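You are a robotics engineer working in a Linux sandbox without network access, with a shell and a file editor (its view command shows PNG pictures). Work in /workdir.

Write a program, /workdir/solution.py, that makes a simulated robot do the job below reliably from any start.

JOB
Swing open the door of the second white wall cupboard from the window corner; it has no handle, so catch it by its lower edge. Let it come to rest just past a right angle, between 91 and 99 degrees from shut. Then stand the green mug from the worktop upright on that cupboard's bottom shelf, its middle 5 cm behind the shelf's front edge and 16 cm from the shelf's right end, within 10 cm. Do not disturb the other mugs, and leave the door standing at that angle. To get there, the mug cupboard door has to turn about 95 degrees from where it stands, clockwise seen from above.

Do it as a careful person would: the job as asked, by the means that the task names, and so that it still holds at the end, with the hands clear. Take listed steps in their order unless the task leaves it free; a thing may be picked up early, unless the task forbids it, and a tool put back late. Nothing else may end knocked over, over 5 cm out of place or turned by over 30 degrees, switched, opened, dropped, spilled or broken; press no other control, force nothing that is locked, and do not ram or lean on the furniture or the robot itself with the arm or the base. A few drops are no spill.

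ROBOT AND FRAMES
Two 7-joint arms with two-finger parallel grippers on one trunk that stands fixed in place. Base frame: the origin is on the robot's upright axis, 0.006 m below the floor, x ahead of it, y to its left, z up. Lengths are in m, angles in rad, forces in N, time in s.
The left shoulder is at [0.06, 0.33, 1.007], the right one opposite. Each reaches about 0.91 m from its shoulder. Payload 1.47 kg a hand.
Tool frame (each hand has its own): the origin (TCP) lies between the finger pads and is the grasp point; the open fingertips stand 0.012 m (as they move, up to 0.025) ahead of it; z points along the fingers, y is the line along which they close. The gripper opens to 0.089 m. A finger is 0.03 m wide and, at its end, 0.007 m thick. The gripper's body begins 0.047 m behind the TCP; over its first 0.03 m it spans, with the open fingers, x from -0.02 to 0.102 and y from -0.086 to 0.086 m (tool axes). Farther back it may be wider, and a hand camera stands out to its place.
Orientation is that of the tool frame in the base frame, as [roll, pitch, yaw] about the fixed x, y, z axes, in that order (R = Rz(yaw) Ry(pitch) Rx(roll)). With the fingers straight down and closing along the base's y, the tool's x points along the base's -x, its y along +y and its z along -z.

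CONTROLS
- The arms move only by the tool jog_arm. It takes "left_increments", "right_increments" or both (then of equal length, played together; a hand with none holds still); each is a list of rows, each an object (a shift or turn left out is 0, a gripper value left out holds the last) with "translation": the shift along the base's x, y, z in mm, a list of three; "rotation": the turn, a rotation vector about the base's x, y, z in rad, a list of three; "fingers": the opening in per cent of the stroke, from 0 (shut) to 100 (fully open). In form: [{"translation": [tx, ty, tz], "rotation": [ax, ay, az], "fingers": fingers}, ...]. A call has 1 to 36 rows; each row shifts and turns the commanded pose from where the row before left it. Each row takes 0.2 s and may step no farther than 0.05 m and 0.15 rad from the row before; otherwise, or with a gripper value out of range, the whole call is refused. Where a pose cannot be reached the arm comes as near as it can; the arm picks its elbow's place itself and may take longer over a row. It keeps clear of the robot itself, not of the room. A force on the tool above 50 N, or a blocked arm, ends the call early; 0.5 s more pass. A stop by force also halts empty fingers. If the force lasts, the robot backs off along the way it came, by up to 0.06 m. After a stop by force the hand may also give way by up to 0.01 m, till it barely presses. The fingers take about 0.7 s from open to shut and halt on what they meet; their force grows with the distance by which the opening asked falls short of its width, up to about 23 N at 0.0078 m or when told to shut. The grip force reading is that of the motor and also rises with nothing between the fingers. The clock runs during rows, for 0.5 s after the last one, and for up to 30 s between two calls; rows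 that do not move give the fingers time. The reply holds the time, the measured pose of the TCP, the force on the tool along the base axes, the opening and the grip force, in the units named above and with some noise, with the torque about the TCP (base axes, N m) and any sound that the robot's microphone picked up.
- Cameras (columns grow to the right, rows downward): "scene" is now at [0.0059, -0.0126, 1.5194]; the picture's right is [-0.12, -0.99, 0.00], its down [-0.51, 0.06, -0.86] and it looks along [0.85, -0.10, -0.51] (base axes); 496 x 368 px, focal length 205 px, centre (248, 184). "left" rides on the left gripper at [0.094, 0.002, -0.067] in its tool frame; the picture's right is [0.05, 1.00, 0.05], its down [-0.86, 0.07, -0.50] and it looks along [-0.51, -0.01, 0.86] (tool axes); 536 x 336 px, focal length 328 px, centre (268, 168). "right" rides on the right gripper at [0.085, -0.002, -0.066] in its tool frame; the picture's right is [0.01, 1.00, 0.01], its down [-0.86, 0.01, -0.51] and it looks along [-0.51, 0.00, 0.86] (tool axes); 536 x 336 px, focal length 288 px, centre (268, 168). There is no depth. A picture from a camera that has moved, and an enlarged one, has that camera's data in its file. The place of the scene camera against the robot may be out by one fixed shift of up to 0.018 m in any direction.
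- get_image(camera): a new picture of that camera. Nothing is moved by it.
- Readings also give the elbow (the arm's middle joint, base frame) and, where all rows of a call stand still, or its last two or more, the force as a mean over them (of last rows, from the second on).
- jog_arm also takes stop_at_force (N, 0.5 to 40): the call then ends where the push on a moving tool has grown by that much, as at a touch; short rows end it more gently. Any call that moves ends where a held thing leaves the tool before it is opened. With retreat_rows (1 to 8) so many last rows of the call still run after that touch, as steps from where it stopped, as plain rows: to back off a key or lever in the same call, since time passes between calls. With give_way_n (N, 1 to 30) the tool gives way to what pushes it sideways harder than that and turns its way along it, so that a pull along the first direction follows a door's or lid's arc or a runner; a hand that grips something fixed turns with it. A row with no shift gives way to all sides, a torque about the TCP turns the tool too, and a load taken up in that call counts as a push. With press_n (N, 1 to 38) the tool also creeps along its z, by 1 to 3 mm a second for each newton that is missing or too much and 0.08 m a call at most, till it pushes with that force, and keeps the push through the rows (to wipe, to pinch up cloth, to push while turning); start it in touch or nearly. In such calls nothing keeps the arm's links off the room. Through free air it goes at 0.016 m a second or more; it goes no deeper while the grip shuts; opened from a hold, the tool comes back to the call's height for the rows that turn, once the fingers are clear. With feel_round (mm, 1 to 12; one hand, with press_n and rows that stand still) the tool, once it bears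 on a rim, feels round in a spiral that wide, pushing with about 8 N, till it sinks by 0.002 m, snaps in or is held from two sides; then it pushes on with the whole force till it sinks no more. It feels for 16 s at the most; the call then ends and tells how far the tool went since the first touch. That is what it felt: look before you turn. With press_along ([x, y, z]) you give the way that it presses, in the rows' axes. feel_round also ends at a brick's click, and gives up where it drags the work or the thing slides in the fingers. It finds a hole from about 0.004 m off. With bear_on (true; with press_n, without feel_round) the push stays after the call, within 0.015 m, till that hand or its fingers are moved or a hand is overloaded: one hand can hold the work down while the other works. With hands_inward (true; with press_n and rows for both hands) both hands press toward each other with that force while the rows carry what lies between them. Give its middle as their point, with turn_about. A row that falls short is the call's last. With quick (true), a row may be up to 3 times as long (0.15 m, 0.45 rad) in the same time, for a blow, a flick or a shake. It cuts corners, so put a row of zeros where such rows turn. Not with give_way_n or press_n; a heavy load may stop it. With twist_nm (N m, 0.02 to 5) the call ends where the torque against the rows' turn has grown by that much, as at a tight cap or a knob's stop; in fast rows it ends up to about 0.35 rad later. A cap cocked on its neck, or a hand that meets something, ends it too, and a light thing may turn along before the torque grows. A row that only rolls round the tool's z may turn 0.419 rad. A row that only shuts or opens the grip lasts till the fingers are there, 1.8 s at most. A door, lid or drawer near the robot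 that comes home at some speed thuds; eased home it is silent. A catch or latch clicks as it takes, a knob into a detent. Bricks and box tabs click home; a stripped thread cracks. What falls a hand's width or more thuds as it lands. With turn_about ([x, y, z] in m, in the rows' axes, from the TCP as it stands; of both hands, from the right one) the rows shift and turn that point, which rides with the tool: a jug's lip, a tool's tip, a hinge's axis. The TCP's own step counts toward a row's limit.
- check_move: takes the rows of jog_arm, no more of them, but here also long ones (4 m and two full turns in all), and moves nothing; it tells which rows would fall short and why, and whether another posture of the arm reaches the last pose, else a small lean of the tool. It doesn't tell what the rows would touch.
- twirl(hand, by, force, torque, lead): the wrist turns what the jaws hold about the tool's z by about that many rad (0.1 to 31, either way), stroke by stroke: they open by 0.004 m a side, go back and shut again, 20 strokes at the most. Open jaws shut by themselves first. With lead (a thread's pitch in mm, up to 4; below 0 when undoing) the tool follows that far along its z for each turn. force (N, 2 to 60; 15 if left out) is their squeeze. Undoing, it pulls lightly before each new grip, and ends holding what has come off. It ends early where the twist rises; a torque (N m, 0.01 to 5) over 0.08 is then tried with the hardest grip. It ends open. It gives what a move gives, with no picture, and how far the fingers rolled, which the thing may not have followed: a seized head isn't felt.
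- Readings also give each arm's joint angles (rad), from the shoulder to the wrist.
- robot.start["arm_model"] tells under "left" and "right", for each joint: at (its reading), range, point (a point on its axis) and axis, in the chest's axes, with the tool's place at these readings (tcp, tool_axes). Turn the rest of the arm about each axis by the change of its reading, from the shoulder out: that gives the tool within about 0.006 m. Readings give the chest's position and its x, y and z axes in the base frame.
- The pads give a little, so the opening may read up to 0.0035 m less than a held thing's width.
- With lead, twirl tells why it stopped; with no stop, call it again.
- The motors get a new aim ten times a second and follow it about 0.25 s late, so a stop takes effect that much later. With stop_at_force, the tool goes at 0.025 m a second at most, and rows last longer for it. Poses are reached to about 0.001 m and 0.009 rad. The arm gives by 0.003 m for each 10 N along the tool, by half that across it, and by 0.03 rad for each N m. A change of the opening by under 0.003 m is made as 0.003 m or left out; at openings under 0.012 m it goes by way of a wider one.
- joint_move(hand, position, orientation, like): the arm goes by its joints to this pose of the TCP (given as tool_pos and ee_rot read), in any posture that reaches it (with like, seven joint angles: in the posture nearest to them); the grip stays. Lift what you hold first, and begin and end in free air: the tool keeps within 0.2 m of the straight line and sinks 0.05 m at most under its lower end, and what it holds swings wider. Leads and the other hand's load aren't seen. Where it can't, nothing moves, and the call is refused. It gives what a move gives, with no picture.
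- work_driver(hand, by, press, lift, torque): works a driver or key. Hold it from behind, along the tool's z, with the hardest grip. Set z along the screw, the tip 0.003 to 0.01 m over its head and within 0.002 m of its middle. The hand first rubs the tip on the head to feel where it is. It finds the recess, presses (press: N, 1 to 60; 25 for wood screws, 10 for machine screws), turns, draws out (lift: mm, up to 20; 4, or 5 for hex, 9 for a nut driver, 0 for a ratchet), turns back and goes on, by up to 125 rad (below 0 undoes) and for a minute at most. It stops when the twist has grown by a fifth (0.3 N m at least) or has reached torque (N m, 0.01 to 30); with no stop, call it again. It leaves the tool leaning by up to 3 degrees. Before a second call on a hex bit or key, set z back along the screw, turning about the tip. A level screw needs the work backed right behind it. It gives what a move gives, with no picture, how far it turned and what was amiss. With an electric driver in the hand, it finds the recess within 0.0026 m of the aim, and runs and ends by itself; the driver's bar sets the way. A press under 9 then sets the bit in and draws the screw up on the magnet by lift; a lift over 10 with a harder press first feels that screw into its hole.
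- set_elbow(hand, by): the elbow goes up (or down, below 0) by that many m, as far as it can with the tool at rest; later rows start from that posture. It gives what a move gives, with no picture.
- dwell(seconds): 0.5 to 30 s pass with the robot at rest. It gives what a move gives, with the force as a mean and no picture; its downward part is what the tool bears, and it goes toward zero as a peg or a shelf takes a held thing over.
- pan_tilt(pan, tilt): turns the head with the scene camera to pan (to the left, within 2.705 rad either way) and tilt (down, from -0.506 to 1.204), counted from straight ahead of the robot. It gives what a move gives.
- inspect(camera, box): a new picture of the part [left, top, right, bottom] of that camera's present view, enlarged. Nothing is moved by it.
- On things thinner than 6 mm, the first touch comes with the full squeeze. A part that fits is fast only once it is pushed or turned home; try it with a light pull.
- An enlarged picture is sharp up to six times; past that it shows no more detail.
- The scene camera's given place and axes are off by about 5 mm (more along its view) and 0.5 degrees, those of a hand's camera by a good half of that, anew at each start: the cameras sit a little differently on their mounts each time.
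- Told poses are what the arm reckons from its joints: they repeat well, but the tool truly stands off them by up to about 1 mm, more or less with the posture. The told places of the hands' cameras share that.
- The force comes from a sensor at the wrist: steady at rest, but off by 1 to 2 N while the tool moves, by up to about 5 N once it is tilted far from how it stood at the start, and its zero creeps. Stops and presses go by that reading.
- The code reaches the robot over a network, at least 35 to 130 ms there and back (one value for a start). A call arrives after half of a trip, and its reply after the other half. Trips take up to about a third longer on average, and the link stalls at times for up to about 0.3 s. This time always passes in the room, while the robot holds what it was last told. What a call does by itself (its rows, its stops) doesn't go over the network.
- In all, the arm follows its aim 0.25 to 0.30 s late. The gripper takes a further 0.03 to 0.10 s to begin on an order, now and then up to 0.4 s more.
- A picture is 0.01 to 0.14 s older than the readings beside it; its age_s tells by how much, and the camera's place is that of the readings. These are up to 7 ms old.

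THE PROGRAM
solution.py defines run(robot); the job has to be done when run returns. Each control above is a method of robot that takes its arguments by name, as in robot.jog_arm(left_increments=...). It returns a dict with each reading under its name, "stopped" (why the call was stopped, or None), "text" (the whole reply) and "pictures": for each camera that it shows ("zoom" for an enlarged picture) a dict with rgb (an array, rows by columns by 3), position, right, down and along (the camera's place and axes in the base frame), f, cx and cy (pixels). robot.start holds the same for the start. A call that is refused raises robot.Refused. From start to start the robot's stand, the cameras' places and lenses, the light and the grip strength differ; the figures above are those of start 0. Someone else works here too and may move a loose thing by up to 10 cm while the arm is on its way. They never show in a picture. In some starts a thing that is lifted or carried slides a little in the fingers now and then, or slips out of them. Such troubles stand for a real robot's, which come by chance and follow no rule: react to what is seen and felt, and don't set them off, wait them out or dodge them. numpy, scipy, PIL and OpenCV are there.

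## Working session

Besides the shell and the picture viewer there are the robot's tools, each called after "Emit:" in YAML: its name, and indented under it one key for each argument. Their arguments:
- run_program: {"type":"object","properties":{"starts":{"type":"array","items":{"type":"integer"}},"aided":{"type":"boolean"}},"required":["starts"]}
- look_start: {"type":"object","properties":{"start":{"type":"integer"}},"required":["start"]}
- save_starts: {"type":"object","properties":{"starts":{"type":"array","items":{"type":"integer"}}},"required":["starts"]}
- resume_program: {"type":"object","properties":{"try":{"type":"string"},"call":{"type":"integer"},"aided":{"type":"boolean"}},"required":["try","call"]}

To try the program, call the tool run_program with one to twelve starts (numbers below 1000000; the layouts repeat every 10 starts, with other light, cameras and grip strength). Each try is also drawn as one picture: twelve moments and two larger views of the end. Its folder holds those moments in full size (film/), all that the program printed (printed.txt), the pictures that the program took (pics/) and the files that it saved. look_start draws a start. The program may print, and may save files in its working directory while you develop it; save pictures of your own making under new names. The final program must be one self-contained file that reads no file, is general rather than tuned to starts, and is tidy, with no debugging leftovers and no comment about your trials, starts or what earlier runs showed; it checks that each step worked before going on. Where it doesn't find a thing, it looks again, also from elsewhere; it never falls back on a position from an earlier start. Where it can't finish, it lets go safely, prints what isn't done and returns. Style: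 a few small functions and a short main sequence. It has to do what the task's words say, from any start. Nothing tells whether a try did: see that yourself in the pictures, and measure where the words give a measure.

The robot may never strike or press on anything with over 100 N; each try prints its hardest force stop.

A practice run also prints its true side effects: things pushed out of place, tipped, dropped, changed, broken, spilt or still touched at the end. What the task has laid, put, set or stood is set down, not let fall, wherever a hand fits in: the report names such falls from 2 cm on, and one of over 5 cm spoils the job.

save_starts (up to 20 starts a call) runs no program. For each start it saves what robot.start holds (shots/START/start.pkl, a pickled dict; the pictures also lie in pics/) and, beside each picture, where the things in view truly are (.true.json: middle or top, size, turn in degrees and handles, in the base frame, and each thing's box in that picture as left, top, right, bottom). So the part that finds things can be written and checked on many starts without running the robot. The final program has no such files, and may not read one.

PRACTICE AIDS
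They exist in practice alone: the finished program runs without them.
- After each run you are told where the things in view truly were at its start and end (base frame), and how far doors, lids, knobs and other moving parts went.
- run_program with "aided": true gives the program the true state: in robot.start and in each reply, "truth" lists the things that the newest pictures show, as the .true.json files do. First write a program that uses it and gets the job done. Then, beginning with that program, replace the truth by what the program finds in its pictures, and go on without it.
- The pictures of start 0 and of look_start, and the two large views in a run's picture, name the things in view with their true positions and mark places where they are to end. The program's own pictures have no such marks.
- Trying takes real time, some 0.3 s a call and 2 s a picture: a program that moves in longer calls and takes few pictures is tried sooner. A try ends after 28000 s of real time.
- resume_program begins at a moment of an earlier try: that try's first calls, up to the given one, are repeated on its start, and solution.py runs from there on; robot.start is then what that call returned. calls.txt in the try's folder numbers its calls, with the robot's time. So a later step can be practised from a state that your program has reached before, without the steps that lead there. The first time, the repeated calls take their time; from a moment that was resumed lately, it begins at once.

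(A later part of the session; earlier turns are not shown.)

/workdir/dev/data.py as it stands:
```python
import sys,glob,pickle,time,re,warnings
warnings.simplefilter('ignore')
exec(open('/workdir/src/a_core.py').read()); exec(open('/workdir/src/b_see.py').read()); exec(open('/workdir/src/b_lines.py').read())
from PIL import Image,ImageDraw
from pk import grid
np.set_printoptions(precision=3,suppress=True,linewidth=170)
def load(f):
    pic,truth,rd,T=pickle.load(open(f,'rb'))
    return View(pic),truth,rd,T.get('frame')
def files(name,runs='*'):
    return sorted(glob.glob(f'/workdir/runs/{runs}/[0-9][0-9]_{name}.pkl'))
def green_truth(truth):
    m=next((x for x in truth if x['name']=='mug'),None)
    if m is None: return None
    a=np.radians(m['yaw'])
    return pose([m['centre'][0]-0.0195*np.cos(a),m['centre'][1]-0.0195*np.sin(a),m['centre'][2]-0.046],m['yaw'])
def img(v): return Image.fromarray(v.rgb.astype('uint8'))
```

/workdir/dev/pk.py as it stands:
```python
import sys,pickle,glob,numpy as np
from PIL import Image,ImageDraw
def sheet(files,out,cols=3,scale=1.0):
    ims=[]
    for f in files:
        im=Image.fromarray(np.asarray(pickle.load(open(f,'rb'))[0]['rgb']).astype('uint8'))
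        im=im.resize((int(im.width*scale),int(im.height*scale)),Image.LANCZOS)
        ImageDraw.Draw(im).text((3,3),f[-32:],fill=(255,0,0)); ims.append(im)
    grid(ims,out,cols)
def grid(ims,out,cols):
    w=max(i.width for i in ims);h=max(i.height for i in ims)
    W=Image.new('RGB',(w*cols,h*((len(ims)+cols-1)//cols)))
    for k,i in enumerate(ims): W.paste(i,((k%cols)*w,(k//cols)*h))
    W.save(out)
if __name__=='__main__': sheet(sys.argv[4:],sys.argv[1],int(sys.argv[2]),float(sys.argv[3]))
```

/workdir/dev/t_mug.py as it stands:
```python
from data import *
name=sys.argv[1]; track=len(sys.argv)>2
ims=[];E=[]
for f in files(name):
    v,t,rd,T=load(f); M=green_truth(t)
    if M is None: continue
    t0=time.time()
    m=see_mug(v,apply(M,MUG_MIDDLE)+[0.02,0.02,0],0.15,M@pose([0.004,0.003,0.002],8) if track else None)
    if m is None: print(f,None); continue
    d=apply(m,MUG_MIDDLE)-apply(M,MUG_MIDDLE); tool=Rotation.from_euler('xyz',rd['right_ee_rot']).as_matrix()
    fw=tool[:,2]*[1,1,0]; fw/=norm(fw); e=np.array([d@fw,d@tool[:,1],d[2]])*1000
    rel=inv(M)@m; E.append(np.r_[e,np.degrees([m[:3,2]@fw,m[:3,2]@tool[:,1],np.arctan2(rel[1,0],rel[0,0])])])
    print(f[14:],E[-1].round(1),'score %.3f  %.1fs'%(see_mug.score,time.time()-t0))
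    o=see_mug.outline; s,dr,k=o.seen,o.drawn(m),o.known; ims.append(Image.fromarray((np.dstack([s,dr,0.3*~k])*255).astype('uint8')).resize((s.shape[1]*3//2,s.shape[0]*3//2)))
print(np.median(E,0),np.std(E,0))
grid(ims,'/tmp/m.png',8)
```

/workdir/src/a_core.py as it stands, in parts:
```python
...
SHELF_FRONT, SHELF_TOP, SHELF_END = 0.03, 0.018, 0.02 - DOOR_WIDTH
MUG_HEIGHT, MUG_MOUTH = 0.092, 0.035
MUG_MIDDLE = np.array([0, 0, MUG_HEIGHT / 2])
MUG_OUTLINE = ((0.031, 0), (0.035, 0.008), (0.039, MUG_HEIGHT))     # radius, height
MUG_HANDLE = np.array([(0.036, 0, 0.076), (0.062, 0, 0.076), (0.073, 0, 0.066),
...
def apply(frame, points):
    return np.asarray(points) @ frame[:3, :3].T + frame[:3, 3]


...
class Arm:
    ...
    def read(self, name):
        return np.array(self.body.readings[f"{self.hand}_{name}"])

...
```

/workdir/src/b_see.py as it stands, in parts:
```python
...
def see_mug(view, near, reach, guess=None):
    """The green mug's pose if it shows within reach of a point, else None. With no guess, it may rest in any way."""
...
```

View /tmp/c.png

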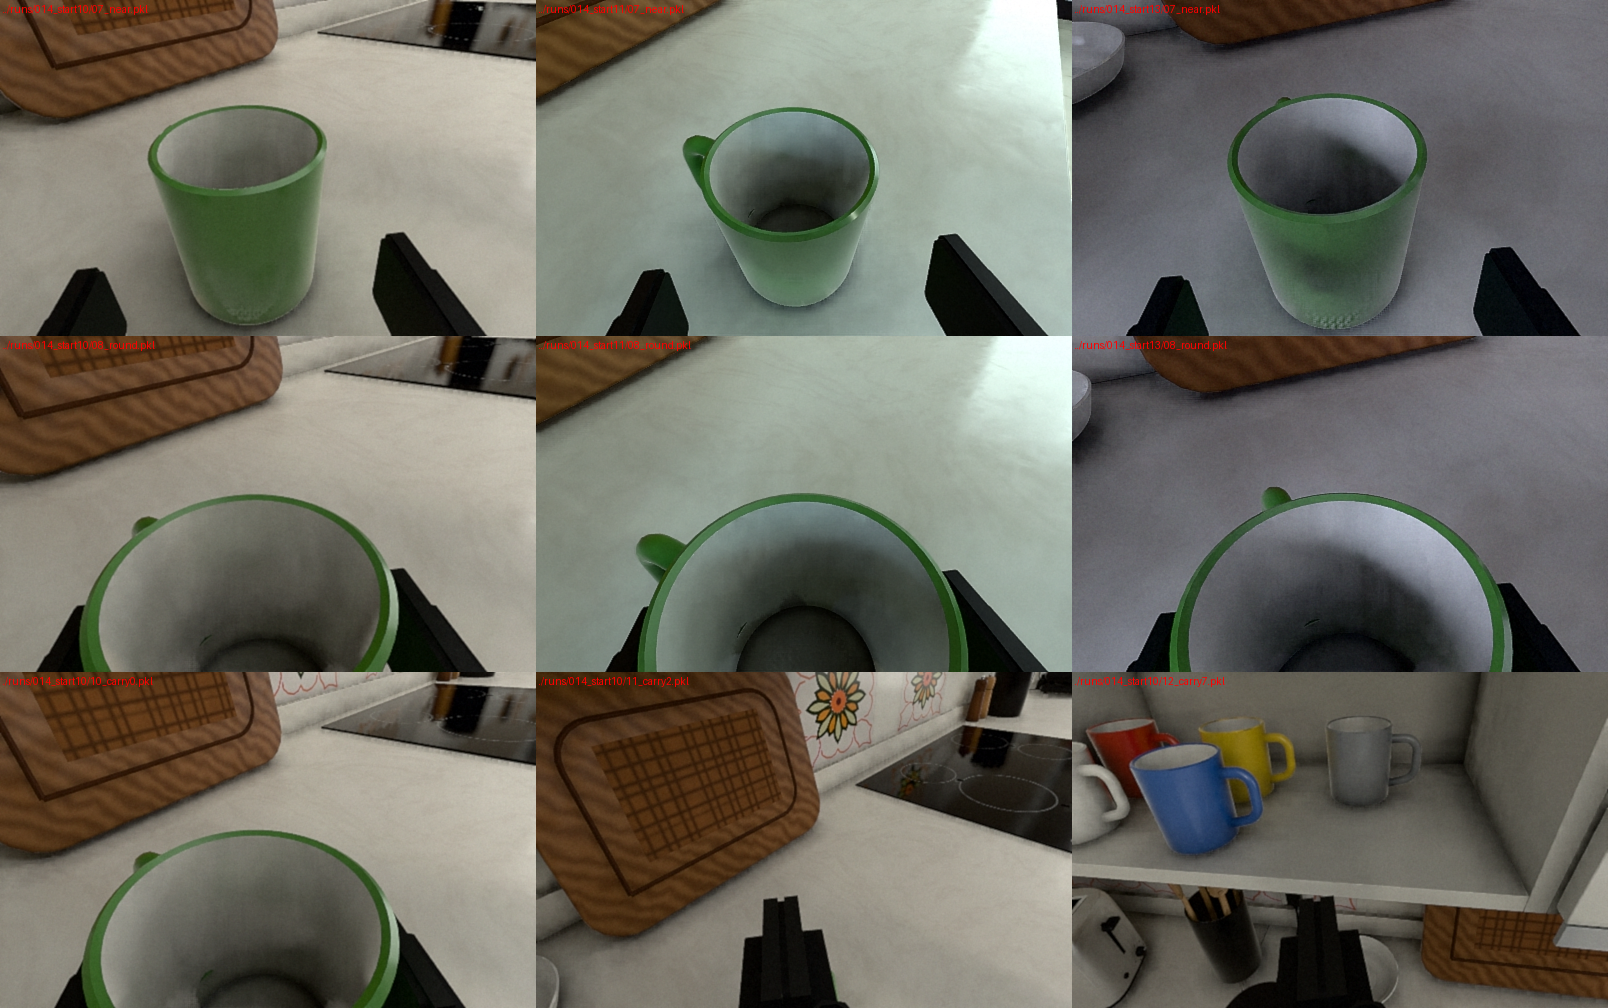

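```bash
cd /workdir && python - <<'E'
p='/workdir/src/a_core.py'; s=open(p).read()
s=s.replace("MUG_HEIGHT, MUG_MOUTH = 0.092, 0.035","MUG_HEIGHT, MUG_MOUTH = 0.092, 0.036")
s=s.replace("((0.031, 0), (0.035, 0.008), (0.039, MUG_HEIGHT))     #","((0.0355, 0), (0.0395, MUG_HEIGHT))     #")
open(p,'w').write(s)
E
cd dev; python t_mug.py carry7 track; cp /tmp/m.png /tmp/m1.png; python t_mug.py after; python -c "
from PIL import Image
a,b=Image.open('/tmp/m1.png'),Image.open('/tmp/m.png'); W=Image.new('RGB',(max(a.width,b.width),a.height+b.height)); W.paste(a,(0,0)); W.paste(b,(0,a.height)); W.save('/tmp/m1.png')"; python t_mug.py near track | tail -1;  python t_mug.py hover | tail -1
```

```text
012_start0/13_carry7.pkl [-5.7  1.4  0.8  0.5 -0.1  0.3] score 0.011  0.1s
012_start1/13_carry7.pkl [-0.6  3.8  1.5  1.9 -0.2 -0.8] score 0.013  0.1s
013_start2/13_carry7.pkl [ 0.9 -1.9 -6.   0.7 -0.9 -0. ] score 0.009  0.1s
013_start4/14_carry7.pkl [ 0.5 -3.4 -0.3  1.4 -0.4 -0.3] score 0.021  0.1s
013_start6/13_carry7.pkl [ 3.9 -2.3 -4.4  1.8  0.3 -1.6] score 0.011  0.1s
013_start7/13_carry7.pkl [-4.4  2.2 -0.9  1.  -0.9 -0.6] score 0.016  0.1s
013_start8/15_carry7.pkl [-4.5  3.2  0.3  1.2 -0.3 -1.5] score 0.028  0.1s
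/workdir/runs/014_start10/12_carry7.pkl None
014_start11/12_carry7.pkl [-5.   1.6  2.7  2.1 -0.  -0.5] score 0.025  0.1s
/workdir/runs/014_start13/12_carry7.pkl None
014_start15/12_carry7.pkl [ 1.8 -0.6 -2.6  1.6 -0.1 -1.3] score 0.012  0.1s
014_start16/12_carry7.pkl [-0.4  1.3 -1.8  2.7 -0.1 -0.3] score 0.008  0.1s
014_start17/14_carry7.pkl [-0.5  0.4  0.1  0.7  0.5 -1.7] score 0.009  0.1s
014_start19/12_carry7.pkl [ 0.4 -0.2 -1.8  0.1 -0.  -1. ] score 0.007  0.1s
014_start20/14_carry7.pkl [-2.3  0.7 -2.5  1.1  0.2  1.2] score 0.013  0.1s
014_start23/14_carry7.pkl [-1.9 -0.3  5.7  0.9  0.5 -1.1] score 0.011  0.1s
/workdir/runs/014_start25/12_carry7.pkl None
014_start29/12_carry7.pkl [ 1.4 -1.1 -2.6 -0.1 -0.1 -0.9] score 0.028  0.1s
014_start32/12_carry7.pkl [-0.2  1.2  1.1  1.3  0.6 -1.7] score 0.011  0.1s
[-0.433  0.565 -0.595  1.157 -0.09  -0.873] [2.635 1.907 2.746 0.71  0.426 0.764]
012_start0/16_after.pkl [ -4.4   0.6   1.4  -0.2   0.3 -13.6] score 0.006  0.3s
012_start1/16_after.pkl [ 0.2  3.8  2.1  0.3 -0.2 -1.8] score 0.009  0.3s
013_start2/16_after.pkl [  0.7  -4.   -5.7  -0.2  -0.8 -14.8] score 0.005  0.3s
013_start4/17_after.pkl [ 0.2 -4.3  0.5  0.7 -0.7 -2.2] score 0.009  0.3s
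013_start6/16_after.pkl [ 4.7 -2.  -3.  -0.3  0.2  6.1] score 0.005  0.3s
013_start7/16_after.pkl [-5.   0.9 -0.8  0.6 -0.1 -0.4] score 0.009  0.3s
013_start8/18_after.pkl [-4.4  3.6  0.4  0.1 -0.   8.1] score 0.005  0.3s
/workdir/runs/014_start10/15_after.pkl None
014_start11/15_after.pkl [-5.3  1.9  3.2  0.3 -0.9 -1.6] score 0.017  0.4s
/workdir/runs/014_start13/15_after.pkl None
014_start15/15_after.pkl [ 2.   1.2 -2.8  0.3 -0.1 -1. ] score 0.013  0.3s
014_start16/15_after.pkl [ 0.1  1.8 -2.5  0.1 -0.3 -4.2] score 0.008  0.3s
014_start17/17_after.pkl [ 0.6  0.1 -0.5  0.1  0.4 -1.7] score 0.018  0.3s
014_start19/15_after.pkl [ 1.2 -0.  -1.6 -0.1 -0.1 -1.6] score 0.023  0.3s
014_start20/17_after.pkl [ -0.7   0.2  -3.2   0.1   0.3 -16. ] score 0.005  0.3s
014_start23/17_after.pkl [ -1.6  -0.9   5.5   0.1   0.4 -57.3] score 0.005  0.3s
/workdir/runs/014_start25/15_after.pkl None
014_start29/15_after.pkl [ 1.2 -1.5 -1.  -0.2 -0.2 -1.1] score 0.020  0.4s
014_start32/15_after.pkl [ 0.7  2.4  0.2  0.1 -0.3 -1.4] score 0.014  0.4s
[ 0.242  0.416 -0.654  0.085 -0.107 -1.657] [ 2.727  2.281  2.671  0.263  0.395 14.573]
[-0.56   0.549 -1.615  0.285 -0.076 -0.682] [3.534 1.961 3.02  0.505 0.475 3.434]
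[-1.458  0.678 -1.407  0.717 -0.092 -1.124] [3.862 4.662 2.886 0.176 0.441 1.046]
```

View /tmp/m1.png

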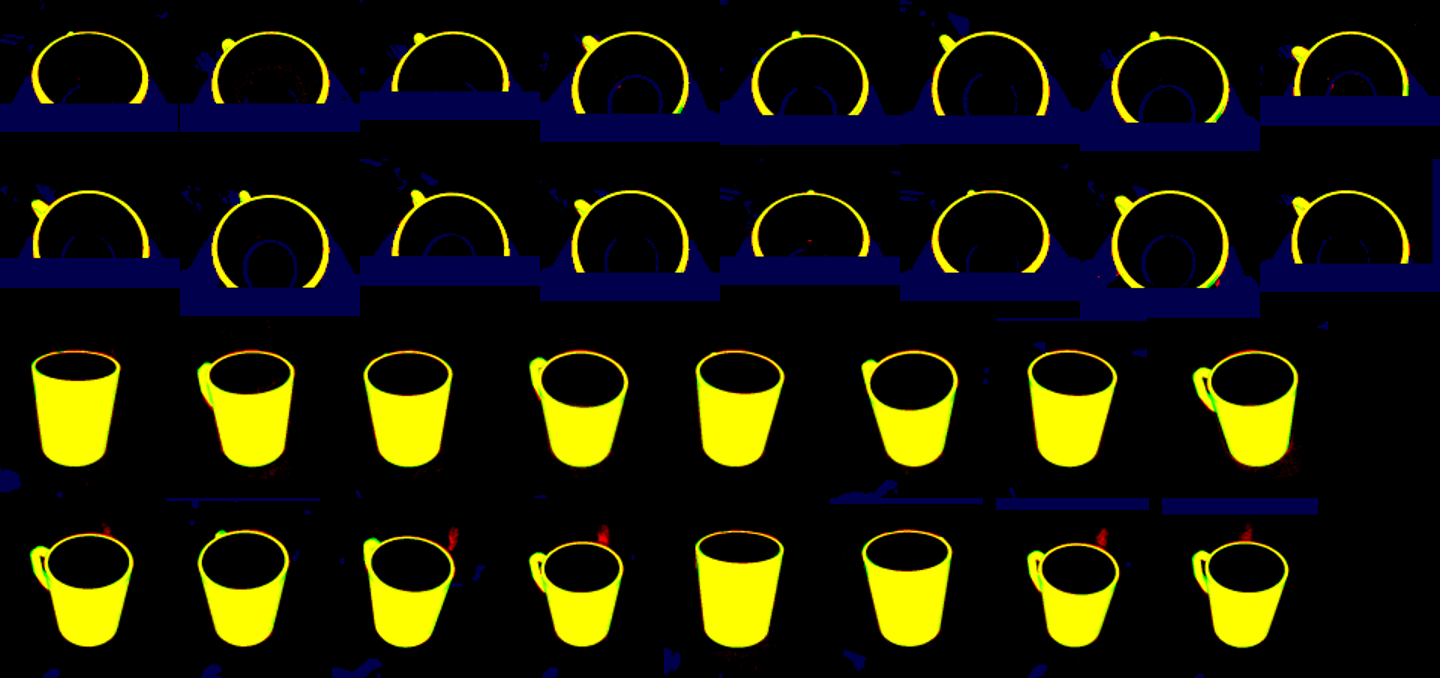

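```bash
cd /workdir/dev && grep -h -E "^(round|shut|carry|down)" ../runs/014_start{11,15,16,17,19,20,23,29,32}/log.txt | awk '{printf "%s | ", $0; if ($1=="down") print "\n"}' | sed -E 's/\(\[[^]]*\], ([^,]*), ([^,]*), \[[^]]*\]\)/t\2/g'; cat > /tmp/blue.py <<'E'
import sys; sys.path.insert(0,'/workdir/dev')
from data import *
ims=[]
for f in files('carry7')+files('after'):
    v,t,rd,T=load(f)
    # top view of the shelf plane and of the plane through the rims
    if 'after' in f: continue
    v.rgb=v.rgb[...,[0,2,1]].copy()
    m=see_mug(v,apply(T,[0.11,-0.22,0.06]),0.08)
    if m is None: print(f,None); continue
    L=inv(T)@m; print(f[14:],L[:3,3],np.degrees(np.arctan2(L[1,0],L[0,0])).round(),see_mug.score)
E
python /tmp/blue.py; python pk.py /tmp/c.png 4 0.85 ../runs/014_start{11,15,16,19}/{14_down,15_after}.pkl ../runs/014_start{10,13,25}/12_carry7.pkl ../runs/014_start10/14_down.pkl
```

```text
round t0 [-0.014 -0.017  0.021] | shut t0 [-0.014 -0.015  0.023] | carry0 t0 [-0.015 -0.015  0.023] | carry2 t0 [-0.015 -0.015  0.023] | carry7 t0 [-0.014 -0.015  0.023] | carry10 t0 [-0.015 -0.015  0.023] | down t0 [-0.015 -0.015  0.023] | 

round t0 [-0.014 -0.016  0.021] | shut t0 [-0.014 -0.016  0.022] | carry0 t0 [-0.013 -0.016  0.022] | carry2 t0 [-0.013 -0.015  0.021] | carry7 t0 [-0.013 -0.015  0.021] | carry10 t0 [-0.014 -0.015  0.021] | down t0 [-0.013 -0.016  0.021] | 

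round t0 [-0.01  -0.007  0.028] | shut t0 [-0.01  -0.006  0.028] | carry0 t0 [-0.01  -0.007  0.028] | carry2 t1 [-0.01  -0.008  0.028] | carry7 t2 [-0.018 -0.008  0.03 ] | carry10 t2 [-0.021 -0.008  0.032] | down t2 [-0.02  -0.008  0.032] | 

round t0 [-0.012 -0.013  0.024] | shut t0 [-0.013 -0.011  0.025] | carry0 t1 [-0.015 -0.012  0.024] | carry2 t1 [-0.015 -0.013  0.024] | carry7 t0 [-0.015 -0.012  0.025] | carry10 t1 [-0.016 -0.013  0.024] | down t0 [-0.016 -0.013  0.024] | 

round t0 [-0.013 -0.016  0.022] | shut t0 [-0.013 -0.016  0.022] | carry0 t1 [-0.012 -0.016  0.022] | carry2 t1 [-0.013 -0.015  0.023] | carry7 t0 [-0.013 -0.015  0.024] | carry10 t0 [-0.013 -0.016  0.023] | down t0 [-0.012 -0.016  0.023] | 

round t0 [-0.018  0.     0.025] | shut t0 [-0.018  0.     0.025] | carry0 t0 [-0.016 -0.001  0.025] | carry2 t0 [-0.017  0.     0.025] | carry7 t0 [-0.017  0.     0.025] | carry10 t0 [-0.016  0.     0.025] | down t0 [-0.016  0.     0.024] | 

round t0 [-0.013 -0.008  0.026] | shut t1 [-0.014 -0.006  0.026] | carry0 t1 [-0.013 -0.006  0.026] | carry2 t1 [-0.014 -0.007  0.026] | carry7 t1 [-0.013 -0.007  0.026] | carry10 t1 [-0.014 -0.006  0.026] | down t1 [-0.013 -0.006  0.026] | 

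round t0 [-0.014 -0.016  0.021] | shut t0 [-0.014 -0.015  0.022] | carry0 t0 [-0.013 -0.015  0.022] | carry2 t0 [-0.013 -0.016  0.022] | carry7 t0 [-0.013 -0.016  0.023] | carry10 t0 [-0.013 -0.016  0.023] | down t0 [-0.013 -0.016  0.022] | 

round t0 [-0.013 -0.016  0.022] | shut t0 [-0.013 -0.015  0.022] | carry0 t1 [-0.013 -0.015  0.022] | carry2 t0 [-0.013 -0.016  0.022] | carry7 t0 [-0.013 -0.015  0.022] | carry10 t0 [-0.013 -0.015  0.022] | down t0 [-0.013 -0.015  0.022] | 

012_start0/13_carry7.pkl [ 0.072 -0.226  0.021] -92.0 0.030457223
012_start1/13_carry7.pkl [ 0.08  -0.225  0.02 ] -93.0 0.0213595
013_start2/13_carry7.pkl [ 0.078 -0.218  0.01 ] -92.0 0.025570981
013_start4/14_carry7.pkl [ 0.078 -0.219  0.017] -92.0 0.019589555
013_start6/13_carry7.pkl [ 0.082 -0.221  0.016] -94.0 0.034841955
013_start7/13_carry7.pkl [ 0.076 -0.222  0.012] -90.0 0.03386706
013_start8/15_carry7.pkl [ 0.065 -0.233  0.01 ] -92.0 0.051317483
014_start10/12_carry7.pkl [ 0.073 -0.22   0.019] -93.0 0.031478312
014_start11/12_carry7.pkl [ 0.07  -0.226  0.015] -91.0 0.046367172
014_start13/12_carry7.pkl [ 0.067 -0.229  0.011] -91.0 0.03550421
014_start15/12_carry7.pkl [ 0.082 -0.221  0.014] -92.0 0.011236864
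014_start16/12_carry7.pkl [ 0.083 -0.22   0.013] -92.0 0.022244252
014_start17/14_carry7.pkl [ 0.08  -0.222  0.02 ] -92.0 0.013428959
014_start19/12_carry7.pkl [ 0.079 -0.223  0.018] -93.0 0.018357875
014_start20/14_carry7.pkl [ 0.076 -0.223  0.014] -92.0 0.022614641
014_start23/14_carry7.pkl [ 0.077 -0.222  0.023] -92.0 0.025988134
014_start25/12_carry7.pkl [ 0.074 -0.219  0.011] -87.0 0.021576336
014_start29/12_carry7.pkl [ 0.078 -0.221  0.019] -94.0 0.016322175
014_start32/12_carry7.pkl [ 0.078 -0.226  0.023] -96.0 0.008590846
```

View /tmp/c.png

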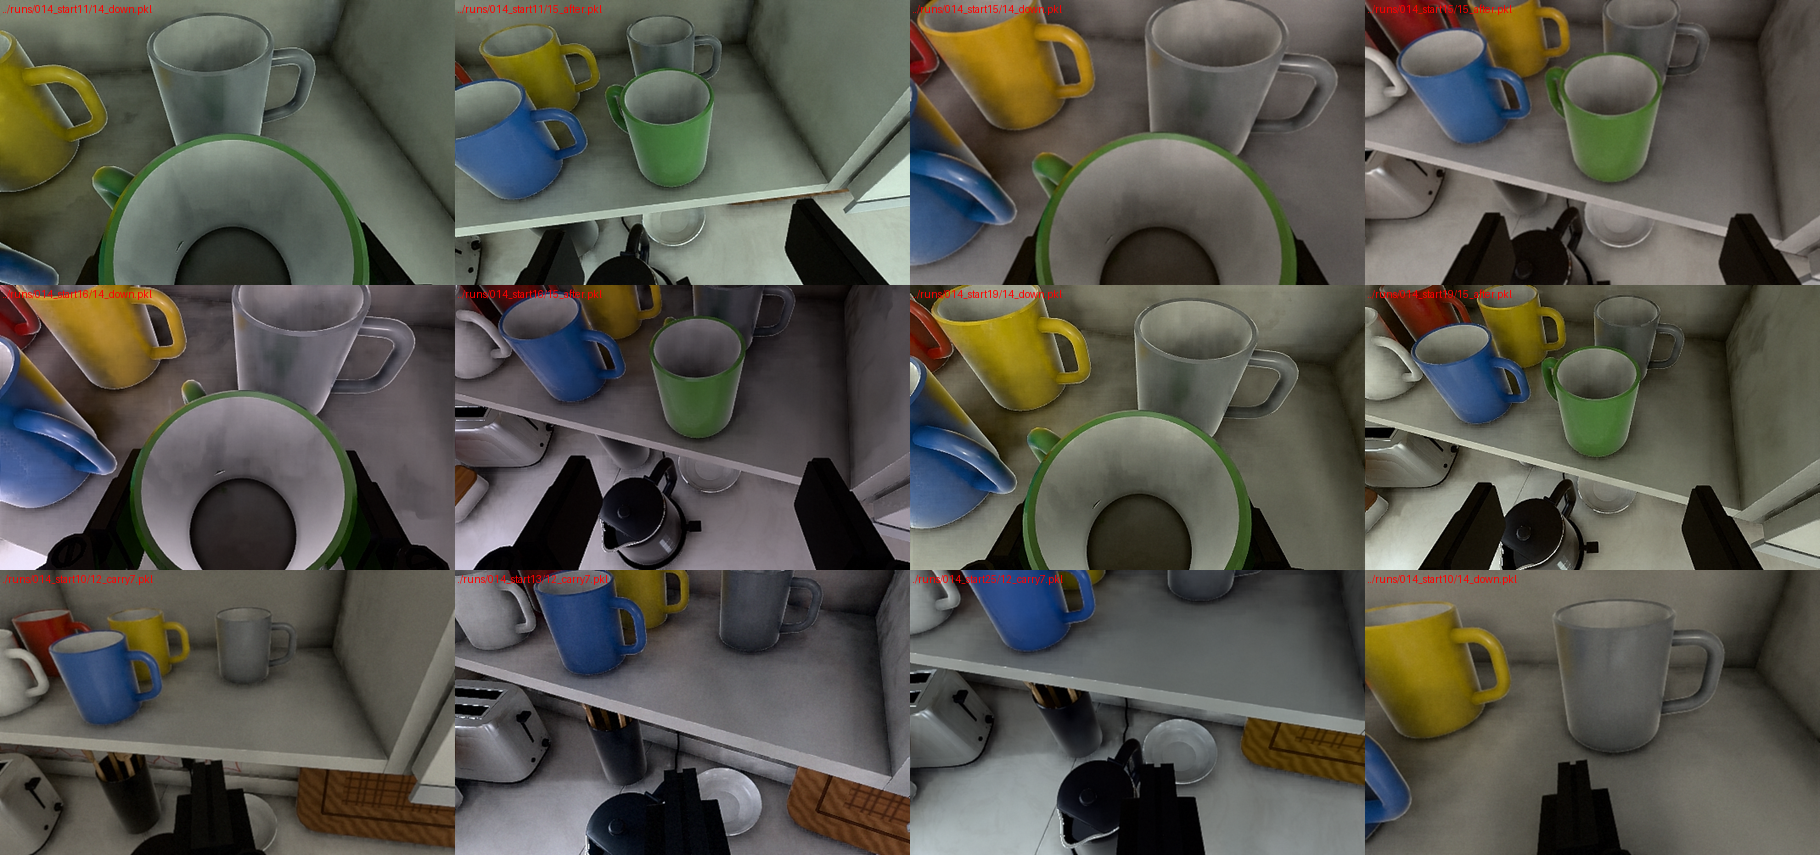

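```bash
cd /workdir/dev && cat t_plan2.py; grep -n "mug" ../runs/014_start10/log.txt | head -3; cat ../runs/014_start10/log.txt | tail -32; tail -32 ../runs/014_start10/calls.txt | cut -c1-220
```

```text
import sys; sys.path.insert(0,'/workdir/dev')
from t_plan import *
exec(open('/workdir/src/c_job.py').read())
def report(a,r,way,o,sw=None):
    Q=np.array([q for q,e in o]); B=a.balls(Q); g=[(x-a.radii) for x in r.gaps(B,sw or r.door)]
    g[1][:,0]=1
    if sw: g[0][:,-1]=1; g[2][:,-1]=1
    return 'len %.2f '%norm(np.diff(np.array(way)[:,:3,3],axis=0),axis=1).sum()+'cup %.3f top %.3f clut %.3f marg %.2f j4 %.2f-%.2f miss %.3f'%(g[0].min(),g[1].min(),g[2].min(),np.minimum(Q-a.low,a.high-Q).min(),Q[:,3].min(),Q[:,3].max(),max(e for q,e in o))
rng=np.random.default_rng(int(sys.argv[1]))
for i in range(10):
    b,r=setup(i); a=b.right; r.mug=r.frame@pose([-0.12,-0.557,-0.425])
    while r.door!=95:
        t=time.time()
        c,a,lead,ch=min([plan_swing(a,r) for a in (b.right,b.left)],key=lambda x:x[0])
        way=swing_way(r,*ch); o=teleport(a,r,lead); l=report(a,r,lead,o); o=teleport(a,r,way)
        print(i,a.hand,round(c,1),np.round(ch,2),round(time.time()-t,1),'\n     lead',l,'\n     way ',report(a,r,way,o,ch[0]))
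        r.door=ch[0]
    a=b.right; d=rng.normal(size=2); d*=0.1/norm(d)*(int(sys.argv[1])>0)
    mug=r.frame@pose([-0.12+d[0],-0.557+d[1],-0.425]); r.mug=None; t=time.time()
    c,lead,hold,way=plan_grasp(a,r,mug)
    o=teleport(a,r,lead); l=report(a,r,lead,o); o=teleport(a,r,way); e=inv(r.frame)@way[-1]
    print('  mug',d,round(c,1),'turn %.0f tilt %.0f yaw %.0f y %.3f'%(np.degrees(np.arctan2(hold[1,2],hold[0,2])),-np.degrees(np.arcsin(hold[2,2])),np.degrees(np.arctan2(e[1,2],e[0,2])),e[1,3]),round(time.time()-t,1),'\n     lead',l,'\n     way ',report(a,r,way,o))
 [ 0.996  0.    -0.087  0.065]
 [ 0.     0.     0.     1.   ]]
True
hover ([0.565, -0.387, 0.962], -40.0, 0, [0.916, 1.008]) [-0.067 -0.013  0.125]
moved 0.0 [[ 1.     0.     0.    -0.119]
 [-0.     1.     0.    -0.557]
 [ 0.     0.     1.    -0.424]
 [ 0.     0.     0.     1.   ]]
True
near ([0.565, -0.387, 0.962], -40.0, 0, [0.916, 1.008]) [-0.018 -0.012  0.086]
True
round ([0.565, -0.387, 0.962], -40.0, 0, [0.916, 1.008]) [-0.018 -0.013  0.021]
width 0.0792 27.7
shut ([0.565, -0.387, 0.962], -40.0, 0, [0.916, 1.009]) [-0.018 -0.013  0.021]
0 True None 0.0792 [ 1.2 -2.6 -4.4] [ 0.483  0.271 -0.044  2.028 -1.314  1.703  2.332]
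carry0 ([0.565, -0.388, 1.013], -40.0, 1, [0.966, 1.06]) [-0.017 -0.012  0.021]
1 False stopped in row 4 (right hand): the held thing left the tool; the commanded pose is now the measured one 0.0 [ 0.9 -3.1 -1.3] [ 0.492  0.159 -0.042  1.986 -1.344  1.747  2.175]
2 True None 0.0 [ 1.2 -2.8 -1.6] [ 0.496  0.079 -0.037  1.887 -1.375  1.792  1.998]
carry2 ([0.576, -0.451, 0.946], 9.0, 89, [0.883, 1.01]) [-0.227 -0.012  0.105]
3 True None 0.0 [ 1.1 -2.7 -1.2] [ 0.504 -0.01  -0.017  1.866 -1.452  1.667  1.862]
4 True None 0.0 [ 0.2 -1.9 -0.8] [ 0.501 -0.094 -0.019  1.826 -1.494  1.482  1.728]
5 True None 0.0 [ 0.8 -1.3  0.3] [ 0.496 -0.138 -0.038  1.749 -1.501  1.272  1.59 ]
6 True None 0.0 [-0.1 -0.7 -0.3] [ 0.489 -0.129 -0.075  1.62  -1.435  1.058  1.429]
7 True None 0.0 [-0.1 -1.2  0.3] [ 0.478 -0.084 -0.131  1.449 -1.262  0.827  1.203]
carry7 ([0.908, -0.259, 1.405], -129.0, 0, [1.359, 1.451]) [-0.028 -0.107  0.245]
8 True None 0.0 [-0.4 -0.7 -0.2] [ 0.4    0.072 -0.206  1.295 -1.162  0.691  1.134]
9 True None 0.0 [ 0.3 -0.8 -0.6] [ 0.276  0.284 -0.227  1.044 -0.951  0.611  0.972]
10 True None 0.0 [-0.1 -0.8  0.2] [ 0.105  0.663 -0.148  0.483 -0.681  0.688  0.698]
carry10 ([0.892, -0.457, 1.405], -131.0, 0, [1.359, 1.451]) [-0.038  0.052  0.12 ]
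True [-0.4 -0.8 -0.1]
down ([0.892, -0.457, 1.405], -131.0, 0, [1.359, 1.451]) [0.011 0.051 0.116]
after ([0.908, -0.259, 1.405], -129.0, 0, [1.359, 1.451]) [ 0.005 -0.134  0.197]
19 52.2 s jog_arm
20 60.0 s jog_arm
21 63.7 s jog_arm
22 63.8 s get_image
23 64.8 s jog_arm
24 64.9 s get_image
25 68.1 s jog_arm
26 68.2 s get_image
27 69.8 s jog_arm
28 69.8 s get_image
29 71.1 s jog_arm
30 71.2 s get_image
31 72.8 s jog_arm
32 74.2 s jog_arm
33 74.3 s get_image
34 75.7 s jog_arm
35 77.1 s jog_arm
36 78.7 s jog_arm
37 80.1 s jog_arm
38 81.5 s jog_arm
39 81.6 s get_image
40 83.2 s jog_arm
41 84.7 s jog_arm
42 86.3 s jog_arm
43 86.4 s get_image
44 92.2 s jog_arm
45 92.3 s get_image
46 93.7 s jog_arm
47 96.1 s jog_arm
48 96.2 s get_image
49 97.9 s pan_tilt
50 98.0 s get_image
```

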